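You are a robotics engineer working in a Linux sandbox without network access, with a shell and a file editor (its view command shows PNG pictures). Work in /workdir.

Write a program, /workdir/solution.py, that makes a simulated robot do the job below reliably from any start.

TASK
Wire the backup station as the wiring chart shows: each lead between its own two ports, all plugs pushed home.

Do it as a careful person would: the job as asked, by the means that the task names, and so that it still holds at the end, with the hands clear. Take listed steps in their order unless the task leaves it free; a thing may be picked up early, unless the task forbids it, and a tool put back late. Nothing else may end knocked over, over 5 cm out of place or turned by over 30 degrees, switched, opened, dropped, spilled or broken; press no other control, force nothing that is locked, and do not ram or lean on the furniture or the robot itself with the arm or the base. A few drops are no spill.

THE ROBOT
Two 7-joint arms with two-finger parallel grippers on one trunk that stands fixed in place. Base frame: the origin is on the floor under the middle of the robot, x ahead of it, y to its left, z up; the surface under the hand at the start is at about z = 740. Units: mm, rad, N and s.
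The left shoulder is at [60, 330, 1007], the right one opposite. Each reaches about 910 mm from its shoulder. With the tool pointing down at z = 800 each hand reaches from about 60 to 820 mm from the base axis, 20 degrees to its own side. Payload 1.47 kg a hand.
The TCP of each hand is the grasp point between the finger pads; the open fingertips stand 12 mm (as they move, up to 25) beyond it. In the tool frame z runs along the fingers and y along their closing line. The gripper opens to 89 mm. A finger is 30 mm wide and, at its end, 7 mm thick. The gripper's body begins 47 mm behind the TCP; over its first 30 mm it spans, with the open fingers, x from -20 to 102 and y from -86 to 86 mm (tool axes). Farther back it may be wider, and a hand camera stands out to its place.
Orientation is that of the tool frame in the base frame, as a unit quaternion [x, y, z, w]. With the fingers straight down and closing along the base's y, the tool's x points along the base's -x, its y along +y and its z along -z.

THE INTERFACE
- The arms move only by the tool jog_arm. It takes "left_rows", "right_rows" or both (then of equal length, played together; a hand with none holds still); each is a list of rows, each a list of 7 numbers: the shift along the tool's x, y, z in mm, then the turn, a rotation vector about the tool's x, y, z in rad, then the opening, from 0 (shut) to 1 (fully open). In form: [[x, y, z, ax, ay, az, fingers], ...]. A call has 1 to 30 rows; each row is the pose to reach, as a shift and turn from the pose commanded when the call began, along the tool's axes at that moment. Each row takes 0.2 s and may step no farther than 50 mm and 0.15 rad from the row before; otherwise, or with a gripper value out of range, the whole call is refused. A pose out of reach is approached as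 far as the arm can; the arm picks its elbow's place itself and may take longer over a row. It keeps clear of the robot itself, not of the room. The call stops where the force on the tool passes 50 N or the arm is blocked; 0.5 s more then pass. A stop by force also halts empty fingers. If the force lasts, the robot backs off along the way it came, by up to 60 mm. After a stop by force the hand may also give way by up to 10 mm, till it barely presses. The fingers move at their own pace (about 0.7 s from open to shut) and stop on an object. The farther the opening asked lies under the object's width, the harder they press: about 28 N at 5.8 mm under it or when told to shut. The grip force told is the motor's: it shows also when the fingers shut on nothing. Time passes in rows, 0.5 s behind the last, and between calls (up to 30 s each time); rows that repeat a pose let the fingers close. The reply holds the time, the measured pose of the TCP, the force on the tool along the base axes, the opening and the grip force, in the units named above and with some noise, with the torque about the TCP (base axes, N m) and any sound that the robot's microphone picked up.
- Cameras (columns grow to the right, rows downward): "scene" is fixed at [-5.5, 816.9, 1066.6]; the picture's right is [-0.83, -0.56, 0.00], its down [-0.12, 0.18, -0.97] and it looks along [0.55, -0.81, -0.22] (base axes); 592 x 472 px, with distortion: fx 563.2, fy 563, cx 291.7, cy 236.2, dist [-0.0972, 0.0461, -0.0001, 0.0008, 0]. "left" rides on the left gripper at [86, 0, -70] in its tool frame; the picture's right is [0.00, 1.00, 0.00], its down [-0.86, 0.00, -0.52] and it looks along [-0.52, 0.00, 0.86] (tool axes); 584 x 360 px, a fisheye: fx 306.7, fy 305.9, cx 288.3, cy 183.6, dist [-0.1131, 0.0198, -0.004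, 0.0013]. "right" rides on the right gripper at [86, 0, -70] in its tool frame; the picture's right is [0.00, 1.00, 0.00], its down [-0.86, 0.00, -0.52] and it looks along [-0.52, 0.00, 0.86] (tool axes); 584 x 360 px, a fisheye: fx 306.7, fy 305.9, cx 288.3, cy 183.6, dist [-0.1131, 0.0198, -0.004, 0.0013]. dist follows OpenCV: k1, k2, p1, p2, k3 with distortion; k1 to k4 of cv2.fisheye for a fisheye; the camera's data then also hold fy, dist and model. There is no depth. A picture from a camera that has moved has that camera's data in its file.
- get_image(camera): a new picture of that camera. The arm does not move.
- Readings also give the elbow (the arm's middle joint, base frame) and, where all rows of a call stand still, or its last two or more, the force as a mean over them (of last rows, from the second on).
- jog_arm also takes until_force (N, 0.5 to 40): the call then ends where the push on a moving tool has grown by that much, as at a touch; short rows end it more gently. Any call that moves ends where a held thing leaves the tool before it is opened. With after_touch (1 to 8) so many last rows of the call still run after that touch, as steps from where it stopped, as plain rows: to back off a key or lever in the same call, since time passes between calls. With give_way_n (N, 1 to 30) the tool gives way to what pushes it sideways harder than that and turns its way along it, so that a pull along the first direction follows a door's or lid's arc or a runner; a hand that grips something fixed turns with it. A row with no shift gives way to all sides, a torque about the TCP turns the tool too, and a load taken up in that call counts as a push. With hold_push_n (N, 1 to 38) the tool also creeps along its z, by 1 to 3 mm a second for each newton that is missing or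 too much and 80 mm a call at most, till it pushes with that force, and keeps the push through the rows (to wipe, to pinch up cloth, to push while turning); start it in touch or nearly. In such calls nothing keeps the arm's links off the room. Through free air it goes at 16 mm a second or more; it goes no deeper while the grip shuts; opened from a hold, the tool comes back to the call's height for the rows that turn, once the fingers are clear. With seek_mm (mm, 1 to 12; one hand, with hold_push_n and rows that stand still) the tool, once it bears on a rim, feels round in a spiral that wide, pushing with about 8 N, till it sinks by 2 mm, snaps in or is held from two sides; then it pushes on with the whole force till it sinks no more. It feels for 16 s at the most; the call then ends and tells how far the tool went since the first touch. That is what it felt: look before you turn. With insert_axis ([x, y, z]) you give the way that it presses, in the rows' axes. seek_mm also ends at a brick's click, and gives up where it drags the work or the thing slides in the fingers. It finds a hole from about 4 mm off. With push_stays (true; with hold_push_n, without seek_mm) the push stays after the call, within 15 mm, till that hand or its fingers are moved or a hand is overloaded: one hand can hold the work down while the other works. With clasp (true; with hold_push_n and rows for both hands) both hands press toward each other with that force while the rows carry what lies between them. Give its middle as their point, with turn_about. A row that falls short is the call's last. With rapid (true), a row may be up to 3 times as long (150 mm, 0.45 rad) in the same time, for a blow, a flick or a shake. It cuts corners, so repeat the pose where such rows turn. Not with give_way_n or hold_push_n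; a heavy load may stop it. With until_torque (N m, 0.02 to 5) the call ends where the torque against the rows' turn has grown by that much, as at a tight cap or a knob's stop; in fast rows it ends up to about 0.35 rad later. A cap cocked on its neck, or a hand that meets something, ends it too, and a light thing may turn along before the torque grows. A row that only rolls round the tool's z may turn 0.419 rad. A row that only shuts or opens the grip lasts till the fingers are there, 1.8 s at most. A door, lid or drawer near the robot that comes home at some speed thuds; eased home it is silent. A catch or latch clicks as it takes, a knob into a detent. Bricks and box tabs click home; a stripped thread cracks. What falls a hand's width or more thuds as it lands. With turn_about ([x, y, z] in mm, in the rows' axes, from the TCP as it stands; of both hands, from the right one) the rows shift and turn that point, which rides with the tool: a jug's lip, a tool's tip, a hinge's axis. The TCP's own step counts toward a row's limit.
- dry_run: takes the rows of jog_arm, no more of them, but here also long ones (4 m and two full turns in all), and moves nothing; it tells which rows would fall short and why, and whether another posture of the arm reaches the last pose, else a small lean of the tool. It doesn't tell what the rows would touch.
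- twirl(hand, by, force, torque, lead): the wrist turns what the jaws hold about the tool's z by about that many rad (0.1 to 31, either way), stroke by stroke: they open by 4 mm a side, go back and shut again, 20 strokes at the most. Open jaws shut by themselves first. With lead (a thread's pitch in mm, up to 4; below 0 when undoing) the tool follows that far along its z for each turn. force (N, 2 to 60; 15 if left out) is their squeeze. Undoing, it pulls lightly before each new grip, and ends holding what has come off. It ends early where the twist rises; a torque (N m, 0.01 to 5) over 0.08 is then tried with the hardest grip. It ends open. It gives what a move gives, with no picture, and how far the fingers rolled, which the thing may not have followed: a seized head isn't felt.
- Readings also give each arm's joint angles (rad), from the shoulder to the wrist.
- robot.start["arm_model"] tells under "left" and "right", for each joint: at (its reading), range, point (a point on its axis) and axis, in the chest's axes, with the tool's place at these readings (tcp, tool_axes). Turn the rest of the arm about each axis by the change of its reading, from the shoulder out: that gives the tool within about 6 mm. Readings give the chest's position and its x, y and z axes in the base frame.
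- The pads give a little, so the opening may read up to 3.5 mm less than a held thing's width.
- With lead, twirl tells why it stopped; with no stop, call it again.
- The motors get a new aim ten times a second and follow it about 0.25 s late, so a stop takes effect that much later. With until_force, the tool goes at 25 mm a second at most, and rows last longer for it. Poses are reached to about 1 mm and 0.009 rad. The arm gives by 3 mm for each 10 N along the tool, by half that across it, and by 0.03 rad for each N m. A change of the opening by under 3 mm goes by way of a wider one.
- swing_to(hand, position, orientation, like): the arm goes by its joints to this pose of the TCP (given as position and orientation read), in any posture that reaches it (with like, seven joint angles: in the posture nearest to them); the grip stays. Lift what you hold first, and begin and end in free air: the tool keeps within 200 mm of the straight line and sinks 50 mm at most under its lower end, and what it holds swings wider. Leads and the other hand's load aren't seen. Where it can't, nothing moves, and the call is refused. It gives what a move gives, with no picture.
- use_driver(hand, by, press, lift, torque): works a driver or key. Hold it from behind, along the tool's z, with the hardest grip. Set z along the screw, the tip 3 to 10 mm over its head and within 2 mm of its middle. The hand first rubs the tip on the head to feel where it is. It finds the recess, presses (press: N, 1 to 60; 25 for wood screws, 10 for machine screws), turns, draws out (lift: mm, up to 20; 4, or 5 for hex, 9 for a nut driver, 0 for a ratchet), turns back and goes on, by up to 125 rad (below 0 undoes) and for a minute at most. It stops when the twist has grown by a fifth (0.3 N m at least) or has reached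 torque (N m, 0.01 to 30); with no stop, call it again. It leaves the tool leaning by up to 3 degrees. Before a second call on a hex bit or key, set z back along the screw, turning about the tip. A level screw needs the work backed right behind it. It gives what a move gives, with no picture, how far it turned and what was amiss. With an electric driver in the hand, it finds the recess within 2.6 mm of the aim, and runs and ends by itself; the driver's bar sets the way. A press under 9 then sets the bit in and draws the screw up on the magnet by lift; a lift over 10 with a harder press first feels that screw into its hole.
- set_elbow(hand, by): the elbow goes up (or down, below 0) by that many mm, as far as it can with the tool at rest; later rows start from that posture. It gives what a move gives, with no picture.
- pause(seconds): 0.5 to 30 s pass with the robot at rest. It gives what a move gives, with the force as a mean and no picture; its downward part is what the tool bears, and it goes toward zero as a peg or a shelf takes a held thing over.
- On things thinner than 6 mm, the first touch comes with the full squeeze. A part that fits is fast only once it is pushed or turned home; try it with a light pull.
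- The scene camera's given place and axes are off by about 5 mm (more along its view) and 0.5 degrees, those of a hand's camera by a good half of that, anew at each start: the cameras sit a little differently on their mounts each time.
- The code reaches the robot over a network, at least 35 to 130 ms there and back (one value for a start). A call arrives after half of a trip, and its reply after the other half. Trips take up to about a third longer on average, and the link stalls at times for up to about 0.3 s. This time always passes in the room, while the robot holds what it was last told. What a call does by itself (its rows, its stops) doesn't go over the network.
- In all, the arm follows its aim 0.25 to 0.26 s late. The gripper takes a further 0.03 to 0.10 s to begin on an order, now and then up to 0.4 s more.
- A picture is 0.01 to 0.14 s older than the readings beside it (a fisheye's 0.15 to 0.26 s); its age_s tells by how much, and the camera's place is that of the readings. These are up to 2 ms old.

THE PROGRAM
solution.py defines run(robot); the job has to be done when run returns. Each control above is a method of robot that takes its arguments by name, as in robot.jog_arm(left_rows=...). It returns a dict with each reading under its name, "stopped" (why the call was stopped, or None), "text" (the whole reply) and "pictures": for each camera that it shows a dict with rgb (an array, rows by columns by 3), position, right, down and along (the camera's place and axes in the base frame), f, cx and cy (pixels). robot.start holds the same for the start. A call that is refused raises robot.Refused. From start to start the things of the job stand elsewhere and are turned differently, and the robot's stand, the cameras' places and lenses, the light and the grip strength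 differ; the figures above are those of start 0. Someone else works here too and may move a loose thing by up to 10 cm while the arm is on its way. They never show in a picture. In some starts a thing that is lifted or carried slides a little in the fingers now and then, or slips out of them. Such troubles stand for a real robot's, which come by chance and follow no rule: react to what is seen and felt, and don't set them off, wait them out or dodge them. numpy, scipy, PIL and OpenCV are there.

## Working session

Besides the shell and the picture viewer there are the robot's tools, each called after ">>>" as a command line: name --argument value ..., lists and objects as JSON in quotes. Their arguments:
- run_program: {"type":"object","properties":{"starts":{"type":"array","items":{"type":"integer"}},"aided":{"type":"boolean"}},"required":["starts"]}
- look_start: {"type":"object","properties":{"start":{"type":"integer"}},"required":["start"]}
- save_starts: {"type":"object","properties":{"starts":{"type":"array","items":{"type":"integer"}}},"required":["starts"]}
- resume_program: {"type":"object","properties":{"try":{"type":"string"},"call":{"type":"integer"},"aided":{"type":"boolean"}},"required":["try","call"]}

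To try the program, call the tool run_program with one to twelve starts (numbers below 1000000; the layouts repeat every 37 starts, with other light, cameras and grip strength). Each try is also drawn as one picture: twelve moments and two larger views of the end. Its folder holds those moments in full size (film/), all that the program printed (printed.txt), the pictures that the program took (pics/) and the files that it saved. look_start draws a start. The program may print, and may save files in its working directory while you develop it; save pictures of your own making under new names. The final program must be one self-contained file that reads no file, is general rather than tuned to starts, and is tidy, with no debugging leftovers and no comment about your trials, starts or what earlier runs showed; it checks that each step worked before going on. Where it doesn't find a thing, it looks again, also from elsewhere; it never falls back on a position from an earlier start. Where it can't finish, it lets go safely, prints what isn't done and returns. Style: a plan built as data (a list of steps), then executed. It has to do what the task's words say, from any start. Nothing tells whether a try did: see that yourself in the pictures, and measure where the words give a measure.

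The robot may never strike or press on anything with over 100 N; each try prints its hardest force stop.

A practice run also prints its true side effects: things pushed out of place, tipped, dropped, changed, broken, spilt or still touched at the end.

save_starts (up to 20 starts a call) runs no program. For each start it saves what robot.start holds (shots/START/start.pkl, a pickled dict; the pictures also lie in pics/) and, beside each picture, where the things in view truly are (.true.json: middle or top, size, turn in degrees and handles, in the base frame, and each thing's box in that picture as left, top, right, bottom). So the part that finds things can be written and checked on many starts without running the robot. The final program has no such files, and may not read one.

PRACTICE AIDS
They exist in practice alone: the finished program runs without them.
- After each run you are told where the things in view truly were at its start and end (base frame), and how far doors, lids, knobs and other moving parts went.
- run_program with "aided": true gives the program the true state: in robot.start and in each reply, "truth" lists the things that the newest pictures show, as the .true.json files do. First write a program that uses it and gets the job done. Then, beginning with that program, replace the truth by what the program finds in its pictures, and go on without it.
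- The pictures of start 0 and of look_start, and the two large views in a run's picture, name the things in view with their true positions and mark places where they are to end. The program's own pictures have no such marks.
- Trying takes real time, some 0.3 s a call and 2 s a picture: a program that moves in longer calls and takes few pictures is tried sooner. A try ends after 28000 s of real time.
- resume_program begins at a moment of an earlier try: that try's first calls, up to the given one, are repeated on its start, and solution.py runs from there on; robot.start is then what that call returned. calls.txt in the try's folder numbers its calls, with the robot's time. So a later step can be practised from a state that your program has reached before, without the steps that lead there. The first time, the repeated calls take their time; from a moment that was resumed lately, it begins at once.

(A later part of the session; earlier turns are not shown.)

```bash
cd /workdir && cat src/a_model.py src/b_vision.py
```

```text
"""Wires the backup station as its chart shows.

All work is done in the station's frame: x runs into the devices from the plane of their ports, y along the row
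to the left, z up from the table. Lengths are in mm, angles in degrees unless a name says otherwise.
"""
import contextlib
import functools
import itertools
import time
from collections import namedtuple

import cv2
import numpy as np
from scipy.ndimage import map_coordinates
from scipy.spatial.transform import Rotation

# ---------------------------------------------------------------- the station and its leads

Kind = namedtuple('Kind', 'width height length tip tip_width tip_height round')
USB = Kind(17, 11, 30, 11, 12, 4.6, False)
VIDEO = Kind(21, 11, 30, 11, 14, 4.6, False)
DC = Kind(12, 12, 30, 12, 5.5, 5.5, True)
CABLE = Kind(3.5, 3.5, 30, 0, 3.5, 3.5, True)  # as the fingers read it
SLEEVE = 9  # length of the sleeve between a plug's body and its cable
LEADS = {'red': DC, 'black': DC, 'white': VIDEO, 'yellow': USB, 'blue': USB}

Port = namedtuple('Port', 'name y kind')
PORTS = [
    Port('card station DATA', 375, USB), Port('desk drive DATA', 255, USB),
    Port('hub USB 1', 153, USB), Port('hub USB 2', 91, USB),
    Port('hub VIDEO', 29, VIDEO), Port('hub DC IN', -33, DC),
    Port('monitor VIDEO', -140, VIDEO), Port('monitor DC IN', -210, DC),
    Port('power station 19 V', -314, DC), Port('power station 12 V', -376, DC),
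]
PORT_HEIGHT = 36

# Boxes as spans in x, y and z: the devices, the monitor's screen, a handle and the back rail.
FIXTURES = [
    ((0, 114), (321, 433), (0, 93)), ((0, 114), (223, 291), (0, 133)), ((0, 114), (-65, 189), (0, 83)),
    ((0, 114), (-247, -103), (0, 71)), ((0, 114), (-409, -283), (0, 121)), ((25, 70), (-247, -103), (0, 153)),
    ((40, 62), (-397, -295), (0, 151)), ((110, 137), (-468, 468), (0, 36)),
]
WALL = ((165, 900), (-2000, 2000), (0, 2000))
TABLE = np.array([(-260, 160), (-635, 635)])
TABLE_Z = 740  # about; a touch tells it better

# ---------------------------------------------------------------- the hand

FULL_OPENING = 89
EYE = np.array([86., 0, -70])
EYE_AXES = np.array([[0, 1, 0], [-0.8552, 0, -0.5183], [-0.5183, 0, 0.8552]])
SHOULDER = np.array([60., 330, 0])  # the left one, from the chest
# Boxes in the tool's frame: the gripper's body in two parts, its drive, the camera and the wrist.
HAND_BOXES = [
    ((-22, 22), (-55, 55), (-77, -47)), ((-35, 35), (-62, 62), (-130, -77)), ((-60, -35), (-35, 35), (-130, -85)),
    ((35, 107), (-25, 25), (-110, -62)), ((-50, 50), (-50, 50), (-200, -130)),
]
FINGERS_DOWN = np.diag([-1., 1, -1])
UP = np.array([0, 0, 1.])


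def heading(yaw):
    return np.array([np.cos(np.radians(yaw)), np.sin(np.radians(yaw)), 0])


def wrap(angle):
    return (angle + 180) % 360 - 180


def corners(*spans):
    return np.array(list(itertools.product(*spans)), float)


def finger_length(opening):
    """How far the fingertips stand beyond the TCP."""
    return float(np.interp(opening, [0, 20, 40, 60, 75, 89], [24.6, 24.8, 23.8, 20.8, 17, 12]))


def finger_boxes(opening):
    """The pads, fingers and knuckles as boxes in the tool's frame."""
    half, end = opening / 2, finger_length(opening)
    parts = [(7.5, end - 18, end), (14, end - 48, end - 16), (26, end - 62, end - 42), (42, end - 85, end - 60)]
    return [((-15, 15), (side * half, side * (half + thick)), (z0, z1)) for side in (-1, 1) for thick, z0, z1 in parts]


# ---------------------------------------------------------------- pictures

class Frame:
    """The station's frame as it stands in the robot's base frame."""

    def __init__(self, origin=(0, 0, TABLE_Z), yaw=0.):
        self.origin, self.yaw = np.array(origin, float), yaw
        self.axes = Rotation.from_euler('z', yaw, degrees=True).as_matrix()

    def point(self, base_point):
        return (np.asarray(base_point, float) - self.origin) @ self.axes

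    def to_base(self, point):
        return self.origin + self.axes @ point


class Picture:
    """A camera's picture with its lens and place in a frame."""

    def __init__(self, data, frame, mount_shift=(0, 0, 0), opening=FULL_OPENING):
        self.rgb, self.opening = data['rgb'], opening
        left, _, right = np.linalg.svd([data['right'], data['down'], data['along']])
        self.axes = left @ right @ frame.axes
        self.tool_axes = self.axes.T @ EYE_AXES
        self.tcp = frame.point(data['position']) - self.tool_axes @ EYE
        self.eye = frame.point(data['position']) + np.asarray(mount_shift) @ self.axes
        self.focus = np.array([data['f'], data.get('fy', data['f'])])
        self.centre = np.array([data['cx'], data['cy']])
        self.dist = np.array(data['dist'], float)
        self.fisheye = data['model'] == 'fisheye'

    def _bend(self, angle):
        return np.polyval([*self.dist[3::-1], 1], angle * angle)

    def pixels(self, points):
        """Where points appear in a hand camera's picture."""
        seen = (points - self.eye) @ self.axes.T
        off_axis = np.hypot(seen[..., 0], seen[..., 1]) + 1e-9
        angle = np.arctan2(off_axis, seen[..., 2])
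        return self.centre + self.focus * seen[..., :2] * (angle * self._bend(angle) / off_axis)[..., None]

    def ray(self, pixel):
        flat = (np.asarray(pixel, float) - self.centre) / self.focus
        if not self.fisheye:
            flat = cv2.undistortPoints(flat.reshape(1, 1, 2), np.eye(3), self.dist).ravel()
            return np.append(flat, 1) @ self.axes
        angle = radius = np.linalg.norm(flat) + 1e-9
        for _ in range(15):
            angle = radius / self._bend(angle)
        return np.append(flat * np.sin(angle) / radius, np.cos(angle)) @ self.axes

    def onto_plane(self, points, z):
        """Where points appear to lie on a level plane, as seen from the camera."""
        sight = points - self.eye
        return self.eye[:2] + sight[:, :2] * ((z - self.eye[2]) / np.minimum(sight[:, 2], -5))[:, None]

    def sample(self, points):
        """The colours at a grid of points, and which of the points the picture covers."""
        at = self.pixels(points).astype(np.float32)
        rows, columns = self.rgb.shape[:2]
        covered = ((at > 1) & (at < [columns - 2, rows - 2])).all(-1)
        covered &= np.linalg.norm((at - self.centre) / self.focus, axis=-1) < 0.92
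        return cv2.remap(self.rgb.astype(np.float32), at[..., 0], at[..., 1], cv2.INTER_LINEAR), covered


def find_mount_shift(picture):
    """How far a hand camera sits off its nominal place, from the outline of the open fingers."""
    half = picture.opening / 2 + 0.5
    outline = [((15, half + 2.5, 11.4), (15, half + 6, 11.4), (0, 0, 1), 6),
               ((11, half, 12.1), (-12, half, 12.1), (0, -1, 0), 12),
               ((-15, half, 7), (-15, half, -24), (0, -1, 0), 14),
               ((15, half + 7.2, 10), (15, half + 7.2, -3), (0, 1, 0), 10)]
    points, normals = [], []
    for side, (first, last, outward, count) in itertools.product((-1, 1), outline):
        to_frame = picture.tool_axes * [1, side, 1]
        edge = picture.tcp + np.linspace(first, last, count) @ to_frame.T
        at = picture.pixels(edge)
        normal = (at[-1] - at[0])[::-1] * [1, -1] / np.linalg.norm(at[-1] - at[0])
        normal *= np.sign(normal @ (picture.pixels(edge[0] + to_frame @ outward) - at[0]))
        points.append(edge)
        normals += [normal] * count
    points, normals = np.vstack(points), np.array(normals)
    bright = cv2.GaussianBlur(picture.rgb.max(2).astype(np.float32), (0, 0), 0.8)
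    best = np.zeros(3)
    for step, reach, gap in ((1, 11, 2), (0.4, 4, 1.2), (0.15, 4, 1)):
        shifts = best + corners(*[np.arange(-reach, reach + 1) * step] * 3)
        at = picture.pixels(points - (shifts @ picture.axes)[:, None])
        outer, inner = (map_coordinates(bright, (at + s * normals).T[::-1], order=1, mode='nearest')
                        for s in (gap, -gap))
        best = shifts[(np.sign(outer - inner) * np.sqrt(abs(outer - inner))).mean(0).argmax()]
    return best


def find_bezels(picture):
    """The light plates with a dark hole in their middle, taken to be at the ports' height: x, y and a weight."""
    rgb = cv2.resize(picture.rgb, None, fx=2, fy=2, interpolation=cv2.INTER_CUBIC)
    grey, found = rgb.min(2), []
    for level in (30, 40, 52, 65, 80, 100, 120, 145, 170):
        outlines, tree = cv2.findContours((grey > level).astype(np.uint8), cv2.RETR_CCOMP, cv2.CHAIN_APPROX_NONE)
        for index, outline in enumerate(outlines):
            parent = tree[0][index][3]
            if parent < 0 or len(outline) < 8:
                continue
            hole, plate = cv2.moments(outline), cv2.moments(outlines[parent])
            if hole['m00'] < 5 or not 0.03 < hole['m00'] / plate['m00'] < 0.35:
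                continue
            hole_at, plate_at = (np.array([m['m10'], m['m01']]) / m['m00'] for m in (hole, plate))
            if (np.linalg.norm(hole_at - plate_at) > 0.15 * np.sqrt(plate['m00'])
                    or np.ptp(rgb[round(hole_at[1]), round(hole_at[0])]) > 20 + 0.3 * level
                    or plate['m00'] < 0.85 * cv2.contourArea(cv2.convexHull(outlines[parent]))):
                continue
            ray = picture.ray(plate_at / 2 - 0.25)
            if ray[2] > -0.1:
                continue
            sight = ray * (PORT_HEIGHT - picture.eye[2]) / ray[2]
            place = (picture.eye + sight)[:2]
            area = plate['m00'] / 4 * (sight @ sight) / picture.focus.prod()
            if 100 < area < 700 and all(np.linalg.norm(place - other[:2]) > 8 for other in found):
                found.append(np.append(place, (100 * ray[2] / np.linalg.norm(sight)) ** 4))
    return found


def open_ports(picture):
    """The ports whose hole shows in a picture, each with how far to the left of its expected place."""
    return {port: y - port.y for x, y, _ in find_bezels(picture) for port in PORTS if np.hypot(x, y - port.y) < 9}


def fit_row(bezels):
    """Fits the row of ports to bezels: its middle, its yaw, and how many of the ports were seen."""
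    places, weights = np.reshape(bezels, (-1, 3))[:, :2], np.reshape(bezels, (-1, 3))[:, 2]
    offsets = np.array([port.y for port in PORTS])
    spans = offsets[:, None] - offsets
    best_score, best_gaps = 0, None
    for first, second in itertools.permutations(places, 2):
        span = np.linalg.norm(first - second)
        if span < 90 or first[1] < second[1]:
            continue
        for index in np.nonzero(abs(spans - span) < 8)[0]:
            row = first + (offsets - offsets[index])[:, None] * (first - second) / span
            gaps = np.linalg.norm(row[:, None] - places, axis=2)
            score = (np.maximum(0, 1 - (gaps / 12) ** 2) * weights ** 0.125).max(1).sum()
            if score > best_score:
                best_score, best_gaps = score, gaps
    if best_gaps is None:
        return None, None, 0
    ports, seen = np.nonzero(best_gaps < 12)
    along = np.polyfit(offsets[ports], places[seen], 1, w=np.sqrt(weights[seen]))[0]
    along /= np.linalg.norm(along)
    middle = np.average(places[seen] - offsets[ports, None] * along, axis=0, weights=weights[seen])
    return middle, np.degrees(np.arctan2(-along[0], along[1])), len(set(ports))


def ramp(value, low, high):
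    return np.clip((value - low) / (high - low), 0, 1)


def colour_maps(relative):
    """How much each pixel looks like each lead, from its colour relative to a neutral background."""
    red, green, blue = np.moveaxis(relative, -1, 0)
    most, least = relative.max(-1), relative.min(-1)
    scale = np.maximum(most, 0.45)
    neutral = 1 - ramp((most - least) / scale, 0.25, 0.45)
    return {
        'blue': ramp((blue - red) / scale, 0.2, 0.55),
        'yellow': ramp((np.minimum(red, green) - blue) / scale, 0.17, 0.5),
        'red': ramp((red - np.maximum(green, blue)) / scale, 0.25, 0.6),
        'white': ramp(least, 1.08, 1.32) * neutral,
        'black': (1 - ramp(most, 0.45, 0.75)) * neutral,
    }


def read_chart(picture):
    """The colour of the lead that the chart draws at each port, or None if it can't be made out."""
    z, y = np.mgrid[195:265, -170:255]
    rgb, _ = picture.sample(np.dstack([np.full_like(y, WALL[0][0]), y, z]))
    maps = colour_maps(rgb / np.maximum(np.median(rgb[:30], axis=(0, 1)), 8))
    maps['white'] = 1 - np.max([value for colour, value in maps.items() if colour != 'white'], axis=0)
    maps = {colour: cv2.blur(value, (5, 7)) for colour, value in maps.items()}
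    readings = []
    for mark_z, shift in itertools.product(range(229, 258, 2), range(-20, 21)):
        cells = [(mark_z - z[0, 0], int(0.458 * port.y + 42.5 + shift - y[0, 0])) for port in PORTS]
        readings.append([max((maps[colour][cell], colour) for colour, kind in LEADS.items() if kind == port.kind)
                         for port, cell in zip(PORTS, cells)])
    clearness, colours = zip(*max(readings, key=lambda marks: sum(value for value, _ in marks)))
    if min(clearness) > 0.5 and all(colours.count(colour) == 2 for colour in LEADS):
        return dict(zip(PORTS, colours))
    return None


@functools.lru_cache
def plug_parts(kind):
    """Corner points of a plug's body, sleeve, first bit of cable and tip; x runs to its tip from the body's middle."""
    turn = np.radians(np.arange(22.5, 360, 45))
    ring = np.c_[np.cos(turn), np.sin(turn)]
    outline = ring * 0.52 if kind.round else corners((-0.5, 0.5), (-0.5, 0.5))
    end = kind.length / 2
    sections = [[(x, outline * (kind.width, kind.height)) for x in (-end, end)],
                [(-end, ring * 3.6), (-end - SLEEVE, ring * 2.8)],
                [(x, ring * 2.2) for x in (-end - SLEEVE, -end - SLEEVE - 12)],
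                [(x, outline * (kind.tip_width, kind.tip_height)) for x in (end, end + kind.tip)]]
    return [np.array([(x, *point) for x, section in part for point in section]) for part in sections]


class Plug(namedtuple('Plug', 'colour at yaw score on_edge', defaults=(0, 0, False))):
    """A plug: the middle of its body, and the way its tip points."""

    @property
    def kind(self):
        return LEADS[self.colour]

    @property
    def rise(self):
        """How much higher its middle stands than if it lay flat."""
        return self.on_edge * (self.kind.width - self.kind.height) / 2

    @property
    def parts(self):
        aside = heading(self.yaw + 90)
        axes = np.array([heading(self.yaw), UP, aside] if self.on_edge else [heading(self.yaw), aside, UP])
        return [self.at + UP * self.rise + points @ axes for points in plug_parts(self.kind)]

    def distance(self, other):
        return np.linalg.norm((self.at - other.at)[:2])


class Strand(Plug):
    """A short piece of a lead's cable, to be gripped like a plug."""

    kind = CABLE


def disc(radius):
    return cv2.getStructuringElement(cv2.MORPH_ELLIPSE, (2 * radius + 1,) * 2)


def slopes(image, blur):
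    """An image's gradient, as two channels."""
    smooth = cv2.GaussianBlur(image.astype(np.float32), (0, 0), blur)
    return np.dstack([cv2.Sobel(smooth, cv2.CV_32F, dx, 1 - dx) / 8 for dx in (0, 1)])


class TopView:
    """The table as seen from above in 1 mm cells, made from one hand picture; rows run along x, columns along y."""

    PLANE = 6
    REACH = 44  # half the size of a plug's template

    def __init__(self, picture, fixed_boxes):
        self.picture = picture
        reach = 1.4 * picture.eye[2]
        self.corner, far = (np.clip(picture.eye[:2] + way * reach, *TABLE.T).astype(int) for way in (-1, 1))
        x, y = np.mgrid[self.corner[0]:far[0], self.corner[1]:far[1]]
        self.rgb, covered = picture.sample(np.dstack([x, y, np.full_like(x, self.PLANE)]))
        hidden = np.zeros(x.shape, np.uint8)
        for box in fixed_boxes:
            self.draw(hidden, corners(*box))
        for box in finger_boxes(picture.opening):
            self.draw(hidden, picture.tcp + corners(*box) @ picture.tool_axes.T)
        near = np.hypot(x - picture.eye[0], y - picture.eye[1]) < reach
        self.valid = covered & near & (cv2.dilate(hidden, disc(3)) == 0)
        maps = colour_maps(self.rgb / self._table_colour())
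        self.maps = {colour: (value * self.valid).astype(np.float32) for colour, value in maps.items()}
        self.clutter = ramp(np.max(list(self.maps.values()), axis=0), 0.3, 0.9)

    def draw(self, image, points, corner=None, scale=1):
        """Fills the outline that a convex solid has in this view."""
        cells = self.picture.onto_plane(points, self.PLANE) - (self.corner if corner is None else corner)
        cells = (cells[:, ::-1] + 0.5) * scale - 0.5
        cv2.fillConvexPoly(image, cv2.convexHull(np.round(cells * 8).astype(np.int32)), 1, shift=3)

    def _table_colour(self):
        """The colour of the bare table at each place, with its light and shade."""
        small, valid = self.rgb[::4, ::4], self.valid[::4, ::4]
        if not valid.any():
            return np.ones(3)
        usual = np.maximum(np.median(small[valid], axis=0), 8)
        relative = small / usual
        bare = (valid & (relative.min(-1) > 0.75 * relative.max(-1))).astype(np.float32)[..., None]
        filler = (cv2.GaussianBlur(small * bare, (0, 0), 4) + 1e-3 * usual) / (
            cv2.GaussianBlur(bare, (0, 0), 4)[..., None] + 1e-3)
        smooth = cv2.medianBlur(np.where(bare > 0, small, filler).astype(np.uint8), 13)
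        smooth = cv2.GaussianBlur(smooth.astype(np.float32), (0, 0), 0.7)
        rows, columns = np.indices(self.valid.shape, np.float32) / 4
        return np.maximum(cv2.remap(smooth, columns, rows, cv2.INTER_LINEAR, borderMode=cv2.BORDER_REPLICATE), 8)

    def patch(self, image, at, reach):
        """A square cut-out round a place, zero beyond the view, and the place of its first cell."""
        first = np.round(at[:2] - self.corner) - reach
        cut = cv2.warpAffine(image, np.array([[1, 0, -first[1]], [0, 1, -first[0]]]), (2 * reach + 1,) * 2)
        return cut, self.corner + first

    def shows(self, at):
        return self.patch(self.valid.astype(np.float32), at, 20)[0].mean() > 0.7

    def evidence(self, colour):
        """Four channels: whether a cell has the colour, the way an edge there leads into it, and that edge's force."""
        own = self.maps[colour]
        others = np.max([value for name, value in self.maps.items() if name != colour], axis=0)
        area = own - (1 - own) * (1 - 0.8 * others) * self.valid
        if colour == 'white':
            edges = slopes(np.log(self.rgb.min(-1) + 8), 0.8) * (1 - cv2.dilate(others, disc(2)))[..., None]
        else:
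            edges = 0.3 * slopes(own, 0.8)
        edges *= (self.valid / (np.linalg.norm(edges, axis=-1) + 0.02))[..., None]
        return np.dstack([area, edges, (edges ** 2).sum(-1)]).astype(np.float32)

    def _template(self, plug):
        """What a plug makes of the evidence, weighted so that a perfect match scores about 1."""
        size = 2 * self.REACH + 1
        corner = np.round(plug.at[:2]) - self.REACH
        body, sleeve, cable, _ = plug.parts
        if plug.colour == 'white':  # its sides are no lighter than the table
            body = body[body[:, 2] > body[:, 2].mean()]
        fine = np.zeros((3 * size, 3 * size), np.uint8)
        for points in (body, sleeve, cable):
            self.draw(fine, points, corner, 3)
        inside = cv2.resize(fine.astype(np.float32), (size, size), interpolation=cv2.INTER_AREA)
        along = np.tensordot(heading(plug.yaw)[:2], np.indices((size, size)), 1)
        back, front = along[inside > 0.5].min(), along[inside > 0.5].max()
        weight = (along > back + 3) * (1 + 1.5 * ramp(along, front - 6, front - 2))
        area = (inside - cv2.GaussianBlur(inside, (0, 0), 4)) * weight
        core = cv2.erode(inside, disc(4))
        edges = slopes(inside, 0.8) * weight[..., None]
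        share = 0.25 if plug.colour == 'white' else 0.5
        return np.dstack([share * area / abs(area).sum(), (1 - share) * edges / np.linalg.norm(edges, axis=-1).sum(),
                          -0.45 * core / (core.sum() + 1)]).astype(np.float32)

    def _match(self, evidence, plug, turns, slack):
        """The best fit among some turns of a plug, each moved within some slack."""
        cut, _ = self.patch(evidence, plug.at, self.REACH + slack)
        scores = np.array([cv2.matchTemplate(cut, self._template(plug._replace(yaw=plug.yaw + turn)), cv2.TM_CCORR)
                           for turn in turns])
        turn, *cell = np.unravel_index(scores.argmax(), scores.shape)
        return plug._replace(at=plug.at + np.append(np.subtract(cell, slack), 0), yaw=wrap(plug.yaw + turns[turn]),
                             score=float(scores.max()) - 0.08 * plug.on_edge)

    def _seeds(self, evidence, colour):
        """Rough places of plugs, from one search of the whole view at half its size."""
        def halved(image):
            return 2 * cv2.GaussianBlur(image, (0, 0), 1)[::2, ::2]

        below = Plug(colour, np.append(self.picture.eye[:2], LEADS[colour].height / 2))
        shapes = [below._replace(yaw=yaw, on_edge=on_edge)
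                  for yaw in range(0, 360, 20) for on_edge in {False, not below.kind.round}]
        field = cv2.copyMakeBorder(halved(evidence), *[self.REACH // 2] * 4, cv2.BORDER_CONSTANT)
        scores = np.array([cv2.matchTemplate(field, halved(self._template(shape)), cv2.TM_CCORR) for shape in shapes])
        best = scores.max(0)
        return [Plug(colour, np.append(self.corner + (2 * row, 2 * column), below.at[2]),
                     shapes[scores[:, row, column].argmax()].yaw, best[row, column])
                for row, column in np.argwhere((best == cv2.dilate(best, disc(7))) & (best > 0.14))]

    def plugs(self, colour):
        """The loose plugs of one colour, the clearest first."""
        evidence = self.evidence(colour)
        found = []
        for seed in clearest(self._seeds(evidence, colour), 14)[:6]:
            turns = [half + turn for half in (0, 180) for turn in (-24, -12, 0, 12, 24)]
            fits = [self._match(evidence, seed._replace(on_edge=on_edge), turns, 16)
                    for on_edge in {False, not seed.kind.round}]
            fits = [self._match(evidence, fit, range(-8, 9, 2), 3) for fit in fits if fit.score > 0.24]
            found += clearest(fits, np.inf)
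        return [plug for plug in clearest(found, 14) if plug.score > 0.3]

    def strands(self, colour):
        """Pieces of one lead's cable that lie straight and single, the straightest first."""
        ridge, bulk = (cv2.GaussianBlur(self.maps[colour], (0, 0), blur) for blur in (1.5, 4))
        dx, dy = np.moveaxis(slopes(self.maps[colour], 1), -1, 0)
        grain = cv2.GaussianBlur(np.dstack([dy * dy - dx * dx, -2 * dx * dy, dx * dx + dy * dy]), (0, 0), 7)
        cells = np.argwhere((ridge > 0.4) & (ridge == cv2.dilate(ridge, disc(2))) & (bulk < 0.6))
        places = self.picture.onto_plane(np.c_[cells + self.corner, np.full(len(cells), self.PLANE)], 2)
        found = [Strand(colour, np.append(place, 2), np.degrees(np.arctan2(sine, cosine)) / 2, np.hypot(sine, cosine) / force)
                 for place, (cosine, sine, force) in zip(places, grain[tuple(cells.T)])]
        return [strand for strand in clearest(found, 10) if strand.score > 0.75]


def clearest(plugs, apart):
    """Plugs by falling score, without those that lie close to a clearer one."""
    kept = []
    for plug in sorted(plugs, key=lambda p: -p.score):
        if all(plug.distance(other) > apart for other in kept):
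            kept.append(plug)
    return kept
```

```bash
cd /workdir && cat src/c_hand.py src/d_plan.py
```

```text
# ---------------------------------------------------------------- moving a hand

class Setback(Exception):
    """Something went wrong with a step, which may be tried again."""


class Pose(namedtuple('Pose', 'at yaw pitch roll', defaults=(0, 0, 0))):
    """A pose of the TCP. The yaw counts on past a full turn, as the wrist winds; pitch points the fingers ahead."""

    @property
    def axes(self):
        return Rotation.from_euler('ZXY', [self.yaw, self.roll, -self.pitch], degrees=True).as_matrix() @ FINGERS_DOWN

    def moved(self, shift):
        return self._replace(at=self.at + shift)

    def at_height(self, z):
        return self.moved(UP * (z - self.at[2]))

    def drawn_back(self, distance):
        return self.moved(-distance * self.axes[:, 2])

    def with_axes(self, axes):
        yaw, roll, lean = Rotation.from_matrix(axes @ FINGERS_DOWN).as_euler('ZXY', degrees=True)
        return Pose(self.at, self.yaw + wrap(yaw - self.yaw), -lean, roll)

    def spun(self, angle):
        return self.with_axes(self.axes @ Rotation.from_euler('z', angle, degrees=True).as_matrix())


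def path(start, goals, step, turn=8):
    """Poses in small steps from a start through some goals."""
    poses = []
    for goal in goals:
        first, last = (np.r_[pose.at, pose[1:]] for pose in (start, goal))
        count = int(max(np.linalg.norm((last - first)[:3]) / step, abs(last - first)[3:].sum() / turn)) + 1
        poses += [Pose(row[:3], *row[3:]) for row in np.linspace(first, last, count + 1)[1:]]
        start = goal
    return poses


class Rig:
    """The robot, its newest readings and the frame in which they are told."""

    def __init__(self, robot):
        self.robot, self.reply, self.frame = robot, dict(robot.start), Frame()
        self.pops = []  # where a hand was when a plug was heard to leave a port, till that port is known

    def call(self, control, **arguments):
        try:
            self.reply.update(getattr(self.robot, control)(**arguments))
        except self.robot.Refused as refusal:
            raise Setback(f'{control} was refused: {refusal}') from refusal
        return self.reply

    def heard(self, sound):
        return any(line.startswith('heard') and sound in line for line in self.reply['text'].splitlines())


class Hand:
    """One arm with its gripper and camera."""

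    def __init__(self, rig, name):
        self.rig, self.name = rig, name
        self.side = 1 if name == 'left' else -1
        self.shoulder = rig.reply['chest position'] + SHOULDER * (1, self.side, 1)
        self.opening = min(self.width, FULL_OPENING)
        self.mount_shift = find_mount_shift(Picture(rig.reply['pictures'][name], rig.frame, opening=self.width))
        self.aim = Pose(np.zeros(3), self.side * (np.degrees(self._read('joint angles')[6]) + 160))
        self.aim = self.pose

    def _read(self, what):
        return np.array(self.rig.reply[f'{self.name}_{what}'], float)

    @property
    def width(self):
        return float(self._read('grip_width'))

    @property
    def force(self):
        return self._read('contact_force') @ self.rig.frame.axes

    @property
    def pose(self):
        axes = self.rig.frame.axes.T @ Rotation.from_quat(self._read('orientation')).as_matrix()
        return Pose(self.rig.frame.point(self._read('position')), self.aim.yaw).with_axes(axes)

    def picture(self):
        time.sleep(0.25)  # a picture is that much older than the camera place given with it
        data = self.rig.call('get_image', camera=self.name)['pictures'][self.name]
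        return Picture(data, self.rig.frame, self.mount_shift, self.width)

    def strain(self, pose):
        """How near a pose is to the limits of the arm's length and of its wrist: 0 well within, infinite beyond."""
        fingers, outward = pose.axes[:, 2], pose.at - self.rig.frame.point(self.shoulder)
        flange = outward - 247 * fingers
        stretch = np.hypot(flange @ fingers, np.linalg.norm(np.cross(flange, fingers)) - 76)
        twist = self.side * (pose.yaw - np.degrees(np.arctan2(outward[1], outward[0])))
        margins = np.array([(645 - stretch) / 35, (twist + 38) / 18, (393 - twist) / 18])
        return 30 * np.maximum(0, 1 - margins).sum() if margins.min() > 0 else np.inf

    def effort(self, pose):
        return self.strain(pose) + abs(pose.yaw - self.aim.yaw) / 40

    def windings(self, pose):
        """The pose in each winding of the wrist that may reach it."""
        poses = [pose._replace(yaw=wrap(pose.yaw) + turns * 360) for turns in (-1, 0, 1)]
        return [pose for pose in poses if self.strain(pose) < np.inf]

    def hindrance(self, goals):
        """What keeps the arm from reaching these poses in turn, as far as rotation vectors can tell the way."""
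        poses = itertools.takewhile(lambda pose: abs(pose.yaw - self.aim.yaw) < 300, path(self.aim, goals, 400, 40))
        return self.rig.call('dry_run', **self._rows(poses))['text'].partition('short')[2]

    @property
    def wound_up(self):
        joints = self._read('joint angles')
        return abs(joints[0] - joints[2]) > 4

    def swing_shoulder(self):
        """Changes to the shoulder's other posture, half a turn from this one; the hand comes back to its pose."""
        joints = self._read('joint angles')
        half_turn = np.pi * np.sign(joints[0])
        joints[:3] = joints[0] - half_turn, -joints[1], np.clip(joints[2] + half_turn, -3, 3)
        self.rig.call('swing_to', hand=self.name, position=self._read('position').tolist(),
                      orientation=self._read('orientation').tolist(), like=joints.tolist())
        self.aim = self.pose

    def _rows(self, poses):
        back, turn, rows = self.aim.axes.T, np.zeros(3), []
        for pose in poses:
            short = Rotation.from_matrix(back @ pose.axes).as_rotvec()
            long = short * (1 - 2 * np.pi / (np.linalg.norm(short) + 1e-9))
            turn = long if np.linalg.norm(long - turn) < np.linalg.norm(short - turn) and short.any() else short
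            rows.append(np.r_[back @ (pose.at - self.aim.at), turn, self.opening / FULL_OPENING].tolist())
        return {f'{self.name}_rows': rows}

    def jog(self, poses, **options):
        """Runs through some poses in one call; tells whether the hand got to the last."""
        stopped = self.rig.call('jog_arm', **self._rows(poses), **options)['stopped']
        self.aim, goal = poses[len(poses) // 2], poses[-1]
        reached = self.pose
        arrived = (not stopped and np.linalg.norm(reached.at - goal.at) < 5
                   and abs(np.subtract(reached[1:], goal[1:])).max() < 2.5)
        self.aim = goal if arrived else reached
        if self.rig.heard('pop'):
            self.rig.pops.append(reached.at)
        return arrived

    def move(self, goal, step=45, **options):
        """Goes straight to a pose; tells whether the hand got there."""
        poses = path(self.aim, [goal], step)
        return all(self.jog(poses[first:first + 20], **options) for first in range(0, len(poses), 20))

    def go(self, *goals, step=45):
        """Goes through some poses, which it has to reach."""
        for goal in goals:
            if not (self.move(goal, step) or not self.rig.reply['stopped'] and self.move(goal, step)):
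                raise Setback(f'the {self.name} hand fell short: {self.rig.reply["stopped"] or "out of reach"}')

    def settle(self):
        """Takes out what the hand stands off its aim."""
        goal = self.aim
        if np.linalg.norm(self.pose.at - goal.at) > 1.6:
            self.aim = self.pose
            self.go(goal)

    def set_opening(self, opening):
        self.opening = opening
        self.jog([self.aim] * 2)


# ---------------------------------------------------------------- planning ways and grips

TRAVEL_HEIGHTS = (95, 135, 175, 215)
FLOOR = 0.8  # what is left between the fingertips and the table at a grip
ROOM = 3.5  # and between the hand and the devices
FRONT_STRIP = -72  # a plug that lies nearer to the devices is hard to take
# Turns of the hand against the plug, each with its cost and its best pitch. Only 0 can go on to a port.
TURNS = {0: (0, 8), 180: (12, 8), 90: (10, 20), -90: (10, 20), 35: (40, 14), -35: (40, 14), 60: (45, 20), -60: (45, 20)}
PITCHES = (2, 8, 14, 20, 27)
OVERREACH = np.array([12, 0, 0])  # how far beyond its home an arm must reach to push a plug there

Grip = namedtuple('Grip', 'hand pose turn opening shift home')


@functools.lru_cache
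def hand_points(opening):
    """Points all through the hand, in the tool's frame."""
    return np.vstack([corners(*[np.linspace(a, b, int(abs(b - a) / 11) + 2) for a, b in box])
                      for box in finger_boxes(opening) + HAND_BOXES])


def clearance(pose, opening, boxes):
    """The least room between the hand and some boxes, up to 25 mm; below 0 where it runs into them."""
    points = pose.at + hand_points(round(opening)) @ pose.axes.T
    spans = np.array(boxes + [WALL], float)
    spans = spans[np.maximum(spans[..., 0] - points.max(0), points.min(0) - spans[..., 1]).max(1) < 25, None]
    return np.maximum(spans[..., 0] - points, points - spans[..., 1]).max(2).min(initial=25)


def room_to_grip(pose, opening, boxes):
    """The least room that the hand has as it comes down on a pose and shuts there."""
    return min(clearance(pose.moved(UP * lift), width, boxes)
               for lift, width in ((60, opening), (30, opening), (0, opening), (0, 0)))


def route(start, goal, opening, boxes):
    """A way up, across and down, as low as the boxes allow."""
    room = min(18, 2 + 0.3 * np.linalg.norm((goal.at - start.at)[:2]) + 0.2 * abs(goal.yaw - start.yaw))
    for height in TRAVEL_HEIGHTS:
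        above = [pose.at_height(max(height, pose.at[2])) for pose in (start, goal)]
        if all(clearance(pose, opening, boxes) > room for pose in above[:1] + path(above[0], above[1:], 25, 20)):
            break
    rise = above[:1] if above[0].at[2] > start.at[2] + 1 else []
    return rise + above[1:] + ([goal] if above[1].at[2] > goal.at[2] else [])


def viewpoints(x, y):
    """Poses, each with a cost, from which a hand's camera looks over the table round a spot."""
    for yaw, pitch in itertools.product((0, 35, -35), (0, 18)):
        pose = Pose(np.zeros(3), yaw, pitch)
        eye = (x, y, 0) + 295 * (UP - np.tan(np.radians(26 + 0.7 * pitch)) * heading(yaw))
        yield abs(yaw) / 2 + pitch, pose.moved(eye - pose.axes @ EYE)


def seated(colour, port):
    """A plug as it stands when pushed home."""
    return Plug(colour, np.array([-port.kind.length / 2, port.y, PORT_HEIGHT]))


def seated_box(port):
    half = port.kind.width / 2
    return (-port.kind.length - SLEEVE, 0), (port.y - half, port.y + half), (PORT_HEIGHT - 7, PORT_HEIGHT + 7)


def in_front_of(port, plug):
    """Whether a loose plug would be hard to take once that port is filled."""
    aside = abs(plug.at[1] - port.y)
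    return plug.at[0] > FRONT_STRIP and aside < 75 or plug.at[0] > -100 and aside < 32


def span_across(plug, turn):
    """The plug's extent along the closing line of a hand that is turned against it."""
    return abs(heading(turn)) @ (plug.kind.width, plug.kind.length, 0)


def grip_pose(plug, turn, pitch, back):
    """The pose in which the fingertips stand beside a plug, a little behind its middle and then farther back."""
    pose = Pose(np.zeros(3), plug.yaw + turn, pitch)
    tips = corners((-15, 15), (0,), (finger_length(20),)) @ pose.axes.T
    middle = plug.at - (back + (4 if plug.kind.round else 5.5)) * heading(pose.yaw)
    return pose._replace(at=np.append((middle - tips.mean(0))[:2], FLOOR - tips[:, 2].min()))


def pose_to_bring(plug, grip, target, roll=0):
    """The pose that brings a plug, taken in a grip pose, to where a target plug stands."""
    in_hand = grip.axes.T @ (plug.at - grip.at) * (1, 0, 1)
    pose = Pose(target.at, grip.yaw + wrap(target.yaw - plug.yaw), grip.pitch, roll)
    return pose.moved(-pose.axes @ in_hand)


def grips(hands, plug, port, boxes, turns=TURNS, landing=lambda pose, turn, opening: (0, opening, 0)):
    """All ways to take a plug, each with a cost; one with a home pose can go straight on to the port."""
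    found = []
    for turn, pitch, back in itertools.product(turns, PITCHES, (0, 3)):
        pose, opening = grip_pose(plug, turn, pitch, back), span_across(plug, turn) + 10
        if back and turn % 180 == 0 or (room := room_to_grip(pose, opening, boxes)) < ROOM:
            continue
        cost, *way_down = landing(pose, turn, opening)
        cost += TURNS[turn][0] + abs(pitch - TURNS[turn][1]) + 3 * back + 4 * max(0, 9 - room)
        rolls = () if turn or not port else (0, 15, -15, 30, -30) if plug.kind.round else (0,)
        homes = [pose_to_bring(plug, pose, seated(plug.colour, port), roll) for roll in rolls]
        homes = [(home, abs(home.roll) + 2 * max(0, pitch - 14) + 4 * max(0, 5 - room))
                 for home in homes if (room := clearance(home, opening, FIXTURES)) > 0]
        for hand in hands:
            for start in hand.windings(pose):
                grip, effort = Grip(hand, start, turn, *way_down, None), cost + hand.effort(start)
                found.append((effort, grip))
                found += [(effort + home_cost + hand.strain(end.moved(OVERREACH)), grip._replace(home=end))
                          for home, home_cost in homes for end in hand.windings(home) if abs(end.yaw - start.yaw) < 200]
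    return [(cost, grip) for cost, grip in found if cost < np.inf]


def direct_cost(hands, plug, port, boxes):
    """What the best grip costs that takes a plug as it points, and straight on to the port if one is given."""
    return min((cost for cost, grip in grips(hands, plug, port, boxes, [0]) if grip.home or not port), default=np.inf)


class Landing:
    """Finds how the fingers best get down beside a plug, among the things that a view shows round it.

    They may come down ahead of the grip or behind it and slide along the plug, which pushes away a cable across it.
    """

    def __init__(self, view, plug, wired, boxes, varied):
        self.corner, self.boxes, self.varied = view.corner, boxes, varied
        itself = np.zeros(view.valid.shape, np.uint8)
        for points in plug.parts:
            view.draw(itself, points)
        around = 1 - cv2.dilate(itself, disc(2))
        x, y = np.indices(around.shape) + view.corner[:, None, None]
        hanging = sum(view.maps[colour] * (x > -120) * (abs(y - port.y) < 50) for port, colour in wired.items())
        self.clutter = (view.clutter + 2 * hanging) * around
        self.own_cable = ramp(view.maps[plug.colour], 0.3, 0.9) * around

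    def __call__(self, pose, turn, opening):
        """A cost, an opening, and how far ahead of the grip the fingers come down."""
        middle = (pose.at + pose.axes[:, 2] * finger_length(20))[:2] - self.corner
        ahead, aside = heading(pose.yaw), heading(pose.yaw + 90)

        def under_fingers(image, width, first, last):
            across = np.arange(width / 2 - 1.5, width / 2 + 8)
            along, across = np.meshgrid(np.arange(first, last), np.r_[across, -across])
            cells = middle + along[..., None] * ahead[:2] + across[..., None] * aside[:2]
            return map_coordinates(image, cells.T, order=1).sum()

        found = []
        for wider, shift in itertools.product((0, -3, 6, 14), (0,) if turn % 180 else range(-70, 71, 10)):
            width = opening + wider
            cost = under_fingers(self.clutter, width, shift - 16, shift + 21) + 0.6 * abs(wider)
            if shift:
                dragged = under_fingers(self.own_cable, width, min(shift, 0) - 16, max(shift, 0) + 16)
                cost += 25 + abs(shift) / 5 + dragged / 3
            found.append((self.varied(cost), cost, width, shift))
        return next((0.4 * cost, width, shift) for _, cost, width, shift in sorted(found)
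                    if all(room_to_grip(pose.moved(along * ahead), width, self.boxes) >= ROOM
                           for along in {0, shift / 2, shift}))


def meetings(hand, helper, plug, taken, home):
    """Ways to hold a plug out over the table, tip up: a cost, that pose, and the helper's poses that turn the tip."""
    ahead = plug.at + UP * plug.rise + (plug.kind.length / 2 + 4) * heading(plug.yaw)
    tip = taken.axes.T @ (ahead - taken.at) * (1, 0, 1)
    found = []
    for x, aside, turn, slope in itertools.product((-230, -190, -150), range(0, 361, 40), range(-225, 226, 25), (45, 25)):
        at = np.array([x, home.at[1] - hand.side * aside, 160])
        held = Pose(at, home.yaw - hand.side * turn, taken.pitch + slope)
        cramp = max(0, 450 - np.linalg.norm((at - hand.rig.frame.point(hand.shoulder))[:2]))
        cost = hand.strain(held) + cramp / 4 + (aside - x) / 15 + abs(turn - 25) / 8 - slope / 3
        at_tip = Pose(at + held.axes @ tip, held.yaw, slope - 90).drawn_back(finger_length(5))
        for first in helper.windings(at_tip) if cost < np.inf else ():
            poses = [first.spun(-helper.side * angle) for angle in range(0, 91, 15)]
            found.append((cost + sum(helper.strain(pose.drawn_back(50)) for pose in poses[::6]), held, poses))
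    return [way for way in found if way[0] < np.inf]


def next_lead(chart, loose):
    """The rightmost of some leads with their loose plugs, unless another order leaves fewer plugs under wired cables."""
    ports = {colour: [port for port in PORTS if chart[port] == colour] for colour in loose}
    middles = {colour: np.mean([port.y for port in ports[colour]]) for colour in loose}

    def covered(wired, plug):
        cable = np.vstack([np.linspace((-30, port.y), (-230, middles[wired] - 15), 30) for port in ports[wired]])
        gap = np.linalg.norm(cable - (plug.at - 6 * heading(plug.yaw))[:2], axis=1).min()
        return 1 - ramp(gap, 20, 55) + 0.5 * any(in_front_of(port, plug) for port in ports[wired])

    costs = {(first, later): sum(covered(first, plug) for plug in loose[later]) + 0.2 * (middles[first] > middles[later])
             for first, later in itertools.permutations(loose, 2)}
    orders = itertools.permutations(loose)
    return min(orders, key=lambda order: sum(map(costs.get, itertools.combinations(order, 2))))[0]
```

```bash
cd /workdir && sed -n 1,290p src/e_job.py
```

```text
# ---------------------------------------------------------------- the job

SURVEY = [(-125, 330), (-125, -90)]  # spots to look at, which together show the whole table
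SEARCH = [(-125, -370), (-125, 120), (-20, 530), (-20, -510)]
CLEAR = 0.5  # the score of a sighting that can be trusted
EMPTY = 6  # fingers that shut farther hold no plug


class Job:
    """What is known of the station, and the steps that wire it."""

    def __init__(self, robot):
        self.rig = Rig(robot)
        self.hands = [Hand(self.rig, name) for name in ('left', 'right')]
        self.parked = set()
        self.bezels = []
        self.chart = None
        self.filled = {}  # the ports whose plug is home, each with the grip that brought it
        self.sightings = {colour: [] for colour in LEADS}
        self.duds = []  # sightings at which the fingers found no plug
        self.clutter = np.ones(np.ptp(TABLE, axis=1), np.float32)
        self.load = None  # the hand that holds a plug, the plug as it lay, and the pose that it was taken in
        self.setbacks = 0
        self.chance = np.random.default_rng(0)

    def varied(self, cost):
        """A cost, blurred the more the oftener a step went wrong, so that other ways get their turn."""
        return cost + self.chance.uniform(0, 15 * max(0, self.setbacks - 0.5))

    # -------- getting about

    @property
    def boxes(self):
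        return FIXTURES + [seated_box(port) for port in self.filled]

    def set_frame(self, frame):
        turn = frame.yaw - self.rig.frame.yaw
        self.rig.frame = frame
        for hand in self.hands:
            hand.aim = hand.aim._replace(yaw=hand.aim.yaw - turn)
            hand.aim = hand.pose

    def travel(self, hand, goal, step=45):
        self.park(self.other(hand))
        self.parked.discard(hand)
        hand.go(*route(hand.aim, goal, hand.opening, self.boxes), step=step)

    def park(self, hand):
        if hand not in self.parked:
            frame = self.rig.frame
            rest = Pose(frame.point([300, hand.side * 500, frame.origin[2] + 260]),
                        hand.side * np.clip(hand.side * (hand.aim.yaw + frame.yaw), 35, 380) - frame.yaw)
            hand.go(*route(hand.aim, rest, hand.opening, self.boxes))
            self.parked.add(hand)

    def other(self, hand):
        return next(other for other in self.hands if other is not hand)

    def free_shoulder(self, hand):
        """Swings a shoulder that has wound up back, well away from the devices."""
        self.parked.discard(hand)
        hand.move(hand.aim.at_height(260))
        hand.move(hand.aim.moved([min(0, -200 - hand.aim.at[0]), 0, 0]))
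        if hand.aim.at[0] < -150 and hand.aim.at[2] > 210:
            with contextlib.suppress(Setback):
                hand.swing_shoulder()

    def cheapest(self, options, way_of):
        """Of (cost, hand, choice) options, the cheapest whose way its arm can follow; None if there is none."""
        may_swing = set() if self.load else set(self.hands)
        for _, hand, choice in sorted(options, key=lambda o: self.varied(o[0]) + 8 * (o[1] in self.parked))[:24]:
            self.park(self.other(hand))
            hindrance = hand.hindrance(way_of(hand, choice))
            if ('joint 1' in hindrance or hand.wound_up) and hand in may_swing:
                may_swing.remove(hand)
                self.free_shoulder(hand)
                hindrance = hand.hindrance(way_of(hand, choice))
            if not hindrance:
                return hand, choice
        return None, None

    def go_to_look(self, choices):
        """Brings the hand that suits best to one of some (cost, pose) choices; returns it, or None if none can."""
        options = [(cost + hand.effort(goal) + np.linalg.norm(goal.at - hand.aim.at) / 40, hand, goal)
                   for cost, pose in choices for hand in self.hands for goal in hand.windings(pose)]
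        hand, goal = self.cheapest(options, lambda h, goal: route(h.aim, goal, h.opening, self.boxes))
        if hand:
            self.travel(hand, goal)
        return hand

    # -------- looking

    def note_bezels(self, picture):
        self.bezels += [(*self.rig.frame.to_base([x, y, 0])[:2], weight) for x, y, weight in find_bezels(picture)]

    def fit_frame(self):
        middle, yaw, count = fit_row(self.bezels)
        if count >= 6:
            self.set_frame(Frame((*middle, self.rig.frame.origin[2]), yaw))
        return count >= 6

    def find_station(self):
        shifts = {hand.name: hand.mount_shift for hand in self.hands}
        for name, data in self.rig.robot.start['pictures'].items():
            self.note_bezels(Picture(data, self.rig.frame, shifts.get(name, (0, 0, 0))))
        for hand, (aside, turn) in itertools.product(self.hands, ((200, 25), (350, 50))):
            if self.fit_frame():
                return
            for pose in hand.windings(Pose(np.array([330, hand.side * aside, 300]), hand.side * turn, 15))[:1]:
                hand.go(pose)
                self.note_bezels(hand.picture())
        if not self.fit_frame():
            raise Setback('the row of ports is not to be seen')

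    def read_chart(self):
        for x, y, pitch in ((-140, 45, 58), (-260, 45, 40), (-160, 110, 55), (-160, -20, 55)):
            hand = self.go_to_look([(0, Pose(np.array([x, y, 290]), 0, pitch))])
            self.chart = hand and read_chart(hand.picture())
            if self.chart:
                return
        raise Setback('the chart can not be read')

    def loose_count(self, colour):
        return 2 - sum(self.chart[port] == colour for port in self.filled)

    def loose_plugs(self, colour):
        return self.sightings[colour][:self.loose_count(colour)]

    def look(self, hand):
        """Takes a picture of the table, and notes the open ports, the loose plugs and the clutter in it."""
        picture = hand.picture()
        for port in self.filled.keys() & open_ports(picture).keys():
            print(f'{port.name} is open again')
            del self.filled[port], self.rig.pops[-1:]
        view = TopView(picture, self.boxes)
        rows, columns = np.nonzero(view.valid)
        self.clutter[tuple((np.c_[rows, columns] + view.corner - TABLE[:, 0]).T)] = view.clutter[rows, columns]
        for colour in filter(self.loose_count, LEADS):
            unseen = [plug for plug in self.sightings[colour] if not view.shows(plug.at)]
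            seen = [plug._replace(score=plug.score - 0.08 * sum(plug.distance(dud) < 10 for dud in self.duds))
                    for plug in view.plugs(colour)]
            self.sightings[colour] = clearest(unseen + seen, 18)
        return view

    def look_over(self, spot):
        hand = self.go_to_look(viewpoints(*spot))
        return hand and self.look(hand)

    def survey(self):
        first_guess = self.rig.frame
        self.sightings = {colour: [] for colour in LEADS}
        for view in filter(None, map(self.look_over, SURVEY)):
            self.note_bezels(view.picture)
        if not self.fit_frame() or np.linalg.norm(self.rig.frame.origin - first_guess.origin) > 6:
            raise Setback('the row of ports is not where it seemed to be')

    def check_ports(self):
        """Looks along the whole row for ports that have come open."""
        for y in (300, 70, -130, -300):
            self.look_over((-90, y))

    def search(self, port):
        """Looks over the table until a loose plug for a port shows; of two, returns that which is more in the way."""
        colour = self.chart[port]
        x, y = next((plug.at[:2] for plug in self.sightings[colour]), (-125, port.y))
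        spots = [(np.clip(x - 40, -125, -20), y)] + sorted(SURVEY + SEARCH, key=lambda spot: abs(spot[1] - y))
        for count, spot in enumerate(spots):
            if any(plug.score > CLEAR - 0.03 * count for plug in self.loose_plugs(colour)):
                break
            self.look_over(spot)
        plugs = self.loose_plugs(colour)
        if not plugs:
            raise Setback(f'no loose {colour} plug is to be seen')
        return max((plug for plug in plugs if plug.score > 0.55 * plugs[0].score or plug is plugs[0]),
                   key=lambda plug: plug.at[0] + 100 * in_front_of(port, plug) + 2 * self.varied(0))

    def free_spots(self, near):
        """Places on the table in front of the row, the barest and nearest first."""
        crowding = cv2.filter2D(self.clutter, -1, disc(36).astype(np.float32))
        spots = corners(range(-205, -93, 16), range(-480, 541, 20), (0,))
        costs = [crowding[tuple((spot[:2] - TABLE[:, 0]).astype(int))] + 1.2 * np.linalg.norm((spot - near)[:2])
                 for spot in spots]
        return spots[np.argsort(costs)]

    def touch_table(self, spots):
        """The point at which the fingertips meet the table, on one of the first of some spots."""
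        hand = self.go_to_look((rank, Pose(spot + UP * 95)) for rank, spot in enumerate(spots[:30]))
        if not hand:
            raise Setback('no hand reaches a bare spot')
        hand.opening = 30
        hand.go(hand.aim.at_height(60))
        if all(hand.move(hand.aim.at_height(z), step, until_force=4) for z, step in ((32, 5), (18, 1.2), (0, 2))):
            raise Setback('the table was not felt')
        point = hand.pose.at - UP * finger_length(hand.opening)
        hand.go(hand.aim.at_height(95))
        return point

    def feel_table(self):
        """Finds the table's height by light touches on bare spots, until the two lowest agree."""
        spots, heights = self.free_spots(next(hand.aim.at for hand in self.hands if hand not in self.parked)), []
        while len(heights) < 2 or len(heights) < 4 and heights[1] - heights[0] > 0.8:
            point = self.touch_table(spots)
            spots, heights = spots[np.linalg.norm(spots - point, axis=1) > 35], sorted(heights + [point[2]])
        self.set_frame(Frame(self.rig.frame.origin + UP * np.mean(heights[:2]), self.rig.frame.yaw))

    # -------- taking plugs

    def choose_grip(self, plug, port, view=None, **choices):
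        """The best grip; one that can't go on to the port is charged for the second grip that it makes necessary."""
        def way_of(hand, grip):
            way = route(hand.aim, grip.pose, grip.opening, self.boxes)
            if grip.home:
                way += [grip.pose.at_height(95), grip.home.moved([-45, 0, 35]), grip.home.moved(OVERREACH)]
            return way

        if view:
            wired = {port: self.chart[port] for port in self.filled}
            choices['landing'] = Landing(view, plug, wired, self.boxes, self.varied)
        handy = plug._replace(at=np.array([-150, port.y if port else 0, plug.at[2]]), yaw=0)
        detour = 50 + min(direct_cost(self.hands, handy, port, self.boxes), 100)
        _, grip = self.cheapest([(cost + detour * (not grip.home), grip.hand, grip)
                                 for cost, grip in grips(self.hands, plug, port, self.boxes, **choices)], way_of)
        if not grip:
            raise Setback(f'no grip reaches the {plug.colour} plug')
        return grip

    def look_closely(self, plug, grip):
        """Looks from just above a grip; returns the view and the plug as it lies now."""
        hand, pose = grip.hand, grip.pose.at_height(125)._replace(pitch=max(grip.pose.pitch - 8, 0))
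        while clearance(pose, grip.opening, self.boxes) < 12:
            pose = pose.moved(UP * 15)
        hand.opening = grip.opening
        self.travel(hand, pose if hand.strain(pose) < 20 else pose._replace(pitch=grip.pose.pitch))
        view = self.look(hand)
        near = [other for other in self.sightings[plug.colour] if view.shows(other.at) and other.distance(plug) < 150]
        if not near:
            self.sightings[plug.colour] = [other for other in self.sightings[plug.colour] if other.distance(plug) > 30]
            raise Setback(f'the {plug.colour} plug is not where it was seen')
        return view, min(near, key=lambda other: other.distance(plug) - 150 * other.score)

    def lower(self, hand, goal):
        """Comes down gently on a pose; returns how far above it the hand was stopped."""
        hand.settle()
        arrived = hand.move(goal, step=2, until_force=4)
        if arrived and hand.pose.at[2] > goal.at[2] + 0.8:
            hand.aim = goal.at_height(hand.pose.at[2])
            arrived = hand.move(goal, step=1, until_force=4)
        if not arrived:
            hand.go(hand.aim.moved(UP * 0.8))
        return hand.pose.at[2] - goal.at[2]

    def grasp(self, plug, grip):
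        """Comes down by its shift off a grip, slides to it, shuts on the plug and draws it back to that place.

        Returns whether the fingers got low enough for a firm hold.
        """
        hand, off = grip.hand, grip.shift * heading(grip.pose.yaw)
        hand.opening = grip.opening
        self.travel(hand, grip.pose.moved(off + UP * 17))
        if self.lower(hand, grip.pose.moved(off)) > 6 + 2 * plug.rise:
            raise Setback(f'a finger came down on something beside the {plug.colour} plug')
        if grip.shift and not hand.move(grip.pose.at_height(hand.aim.at[2]), step=5, until_force=12):
            raise Setback(f'the fingers can not slide along the {plug.colour} plug')
        if grip.turn % 180 == 0 and hand.pose.at[2] > grip.pose.at[2] + 1.5:  # a finger stands on a cable
            hand.set_opening(plug.kind.width + 2)
            self.lower(hand, grip.pose)
        hand.set_opening(0)
        if grip.turn % 180 == 0 and not plug.kind.round:
            plug = plug._replace(on_edge=abs(hand.width - plug.kind.height) < 1.5)
        self.load = hand, plug._replace(yaw=hand.pose.yaw - grip.turn), hand.pose
        self.sightings[plug.colour] = [other._replace(score=0.6 * other.score) for other in self.sightings[plug.colour]
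                                       if other.distance(plug) > 10]
        width, excess = hand.width, hand.width - span_across(plug, grip.turn)
        if not (-2.5 < excess + 2 * plug.rise < 1.6 if grip.turn == 0 else -15 < excess < 4):
            if excess < 0:
                self.duds.append(plug)
            self.let_go()
            raise Setback(f'the grip on the {plug.colour} plug reads {width:.1f} mm')
        firm = hand.pose.at[2] < grip.pose.at[2] + 2.9
        if grip.shift:
            hand.go(hand.aim.moved(off + UP * 3), step=10)
        return firm

    def take(self, plug, port):
        """Looks at a plug until it lies as expected, and grasps it; returns the grip, without a home if it is weak."""
        for _ in range(3):
            expected = plug
            view, plug = self.look_closely(plug, self.choose_grip(plug, port))
```

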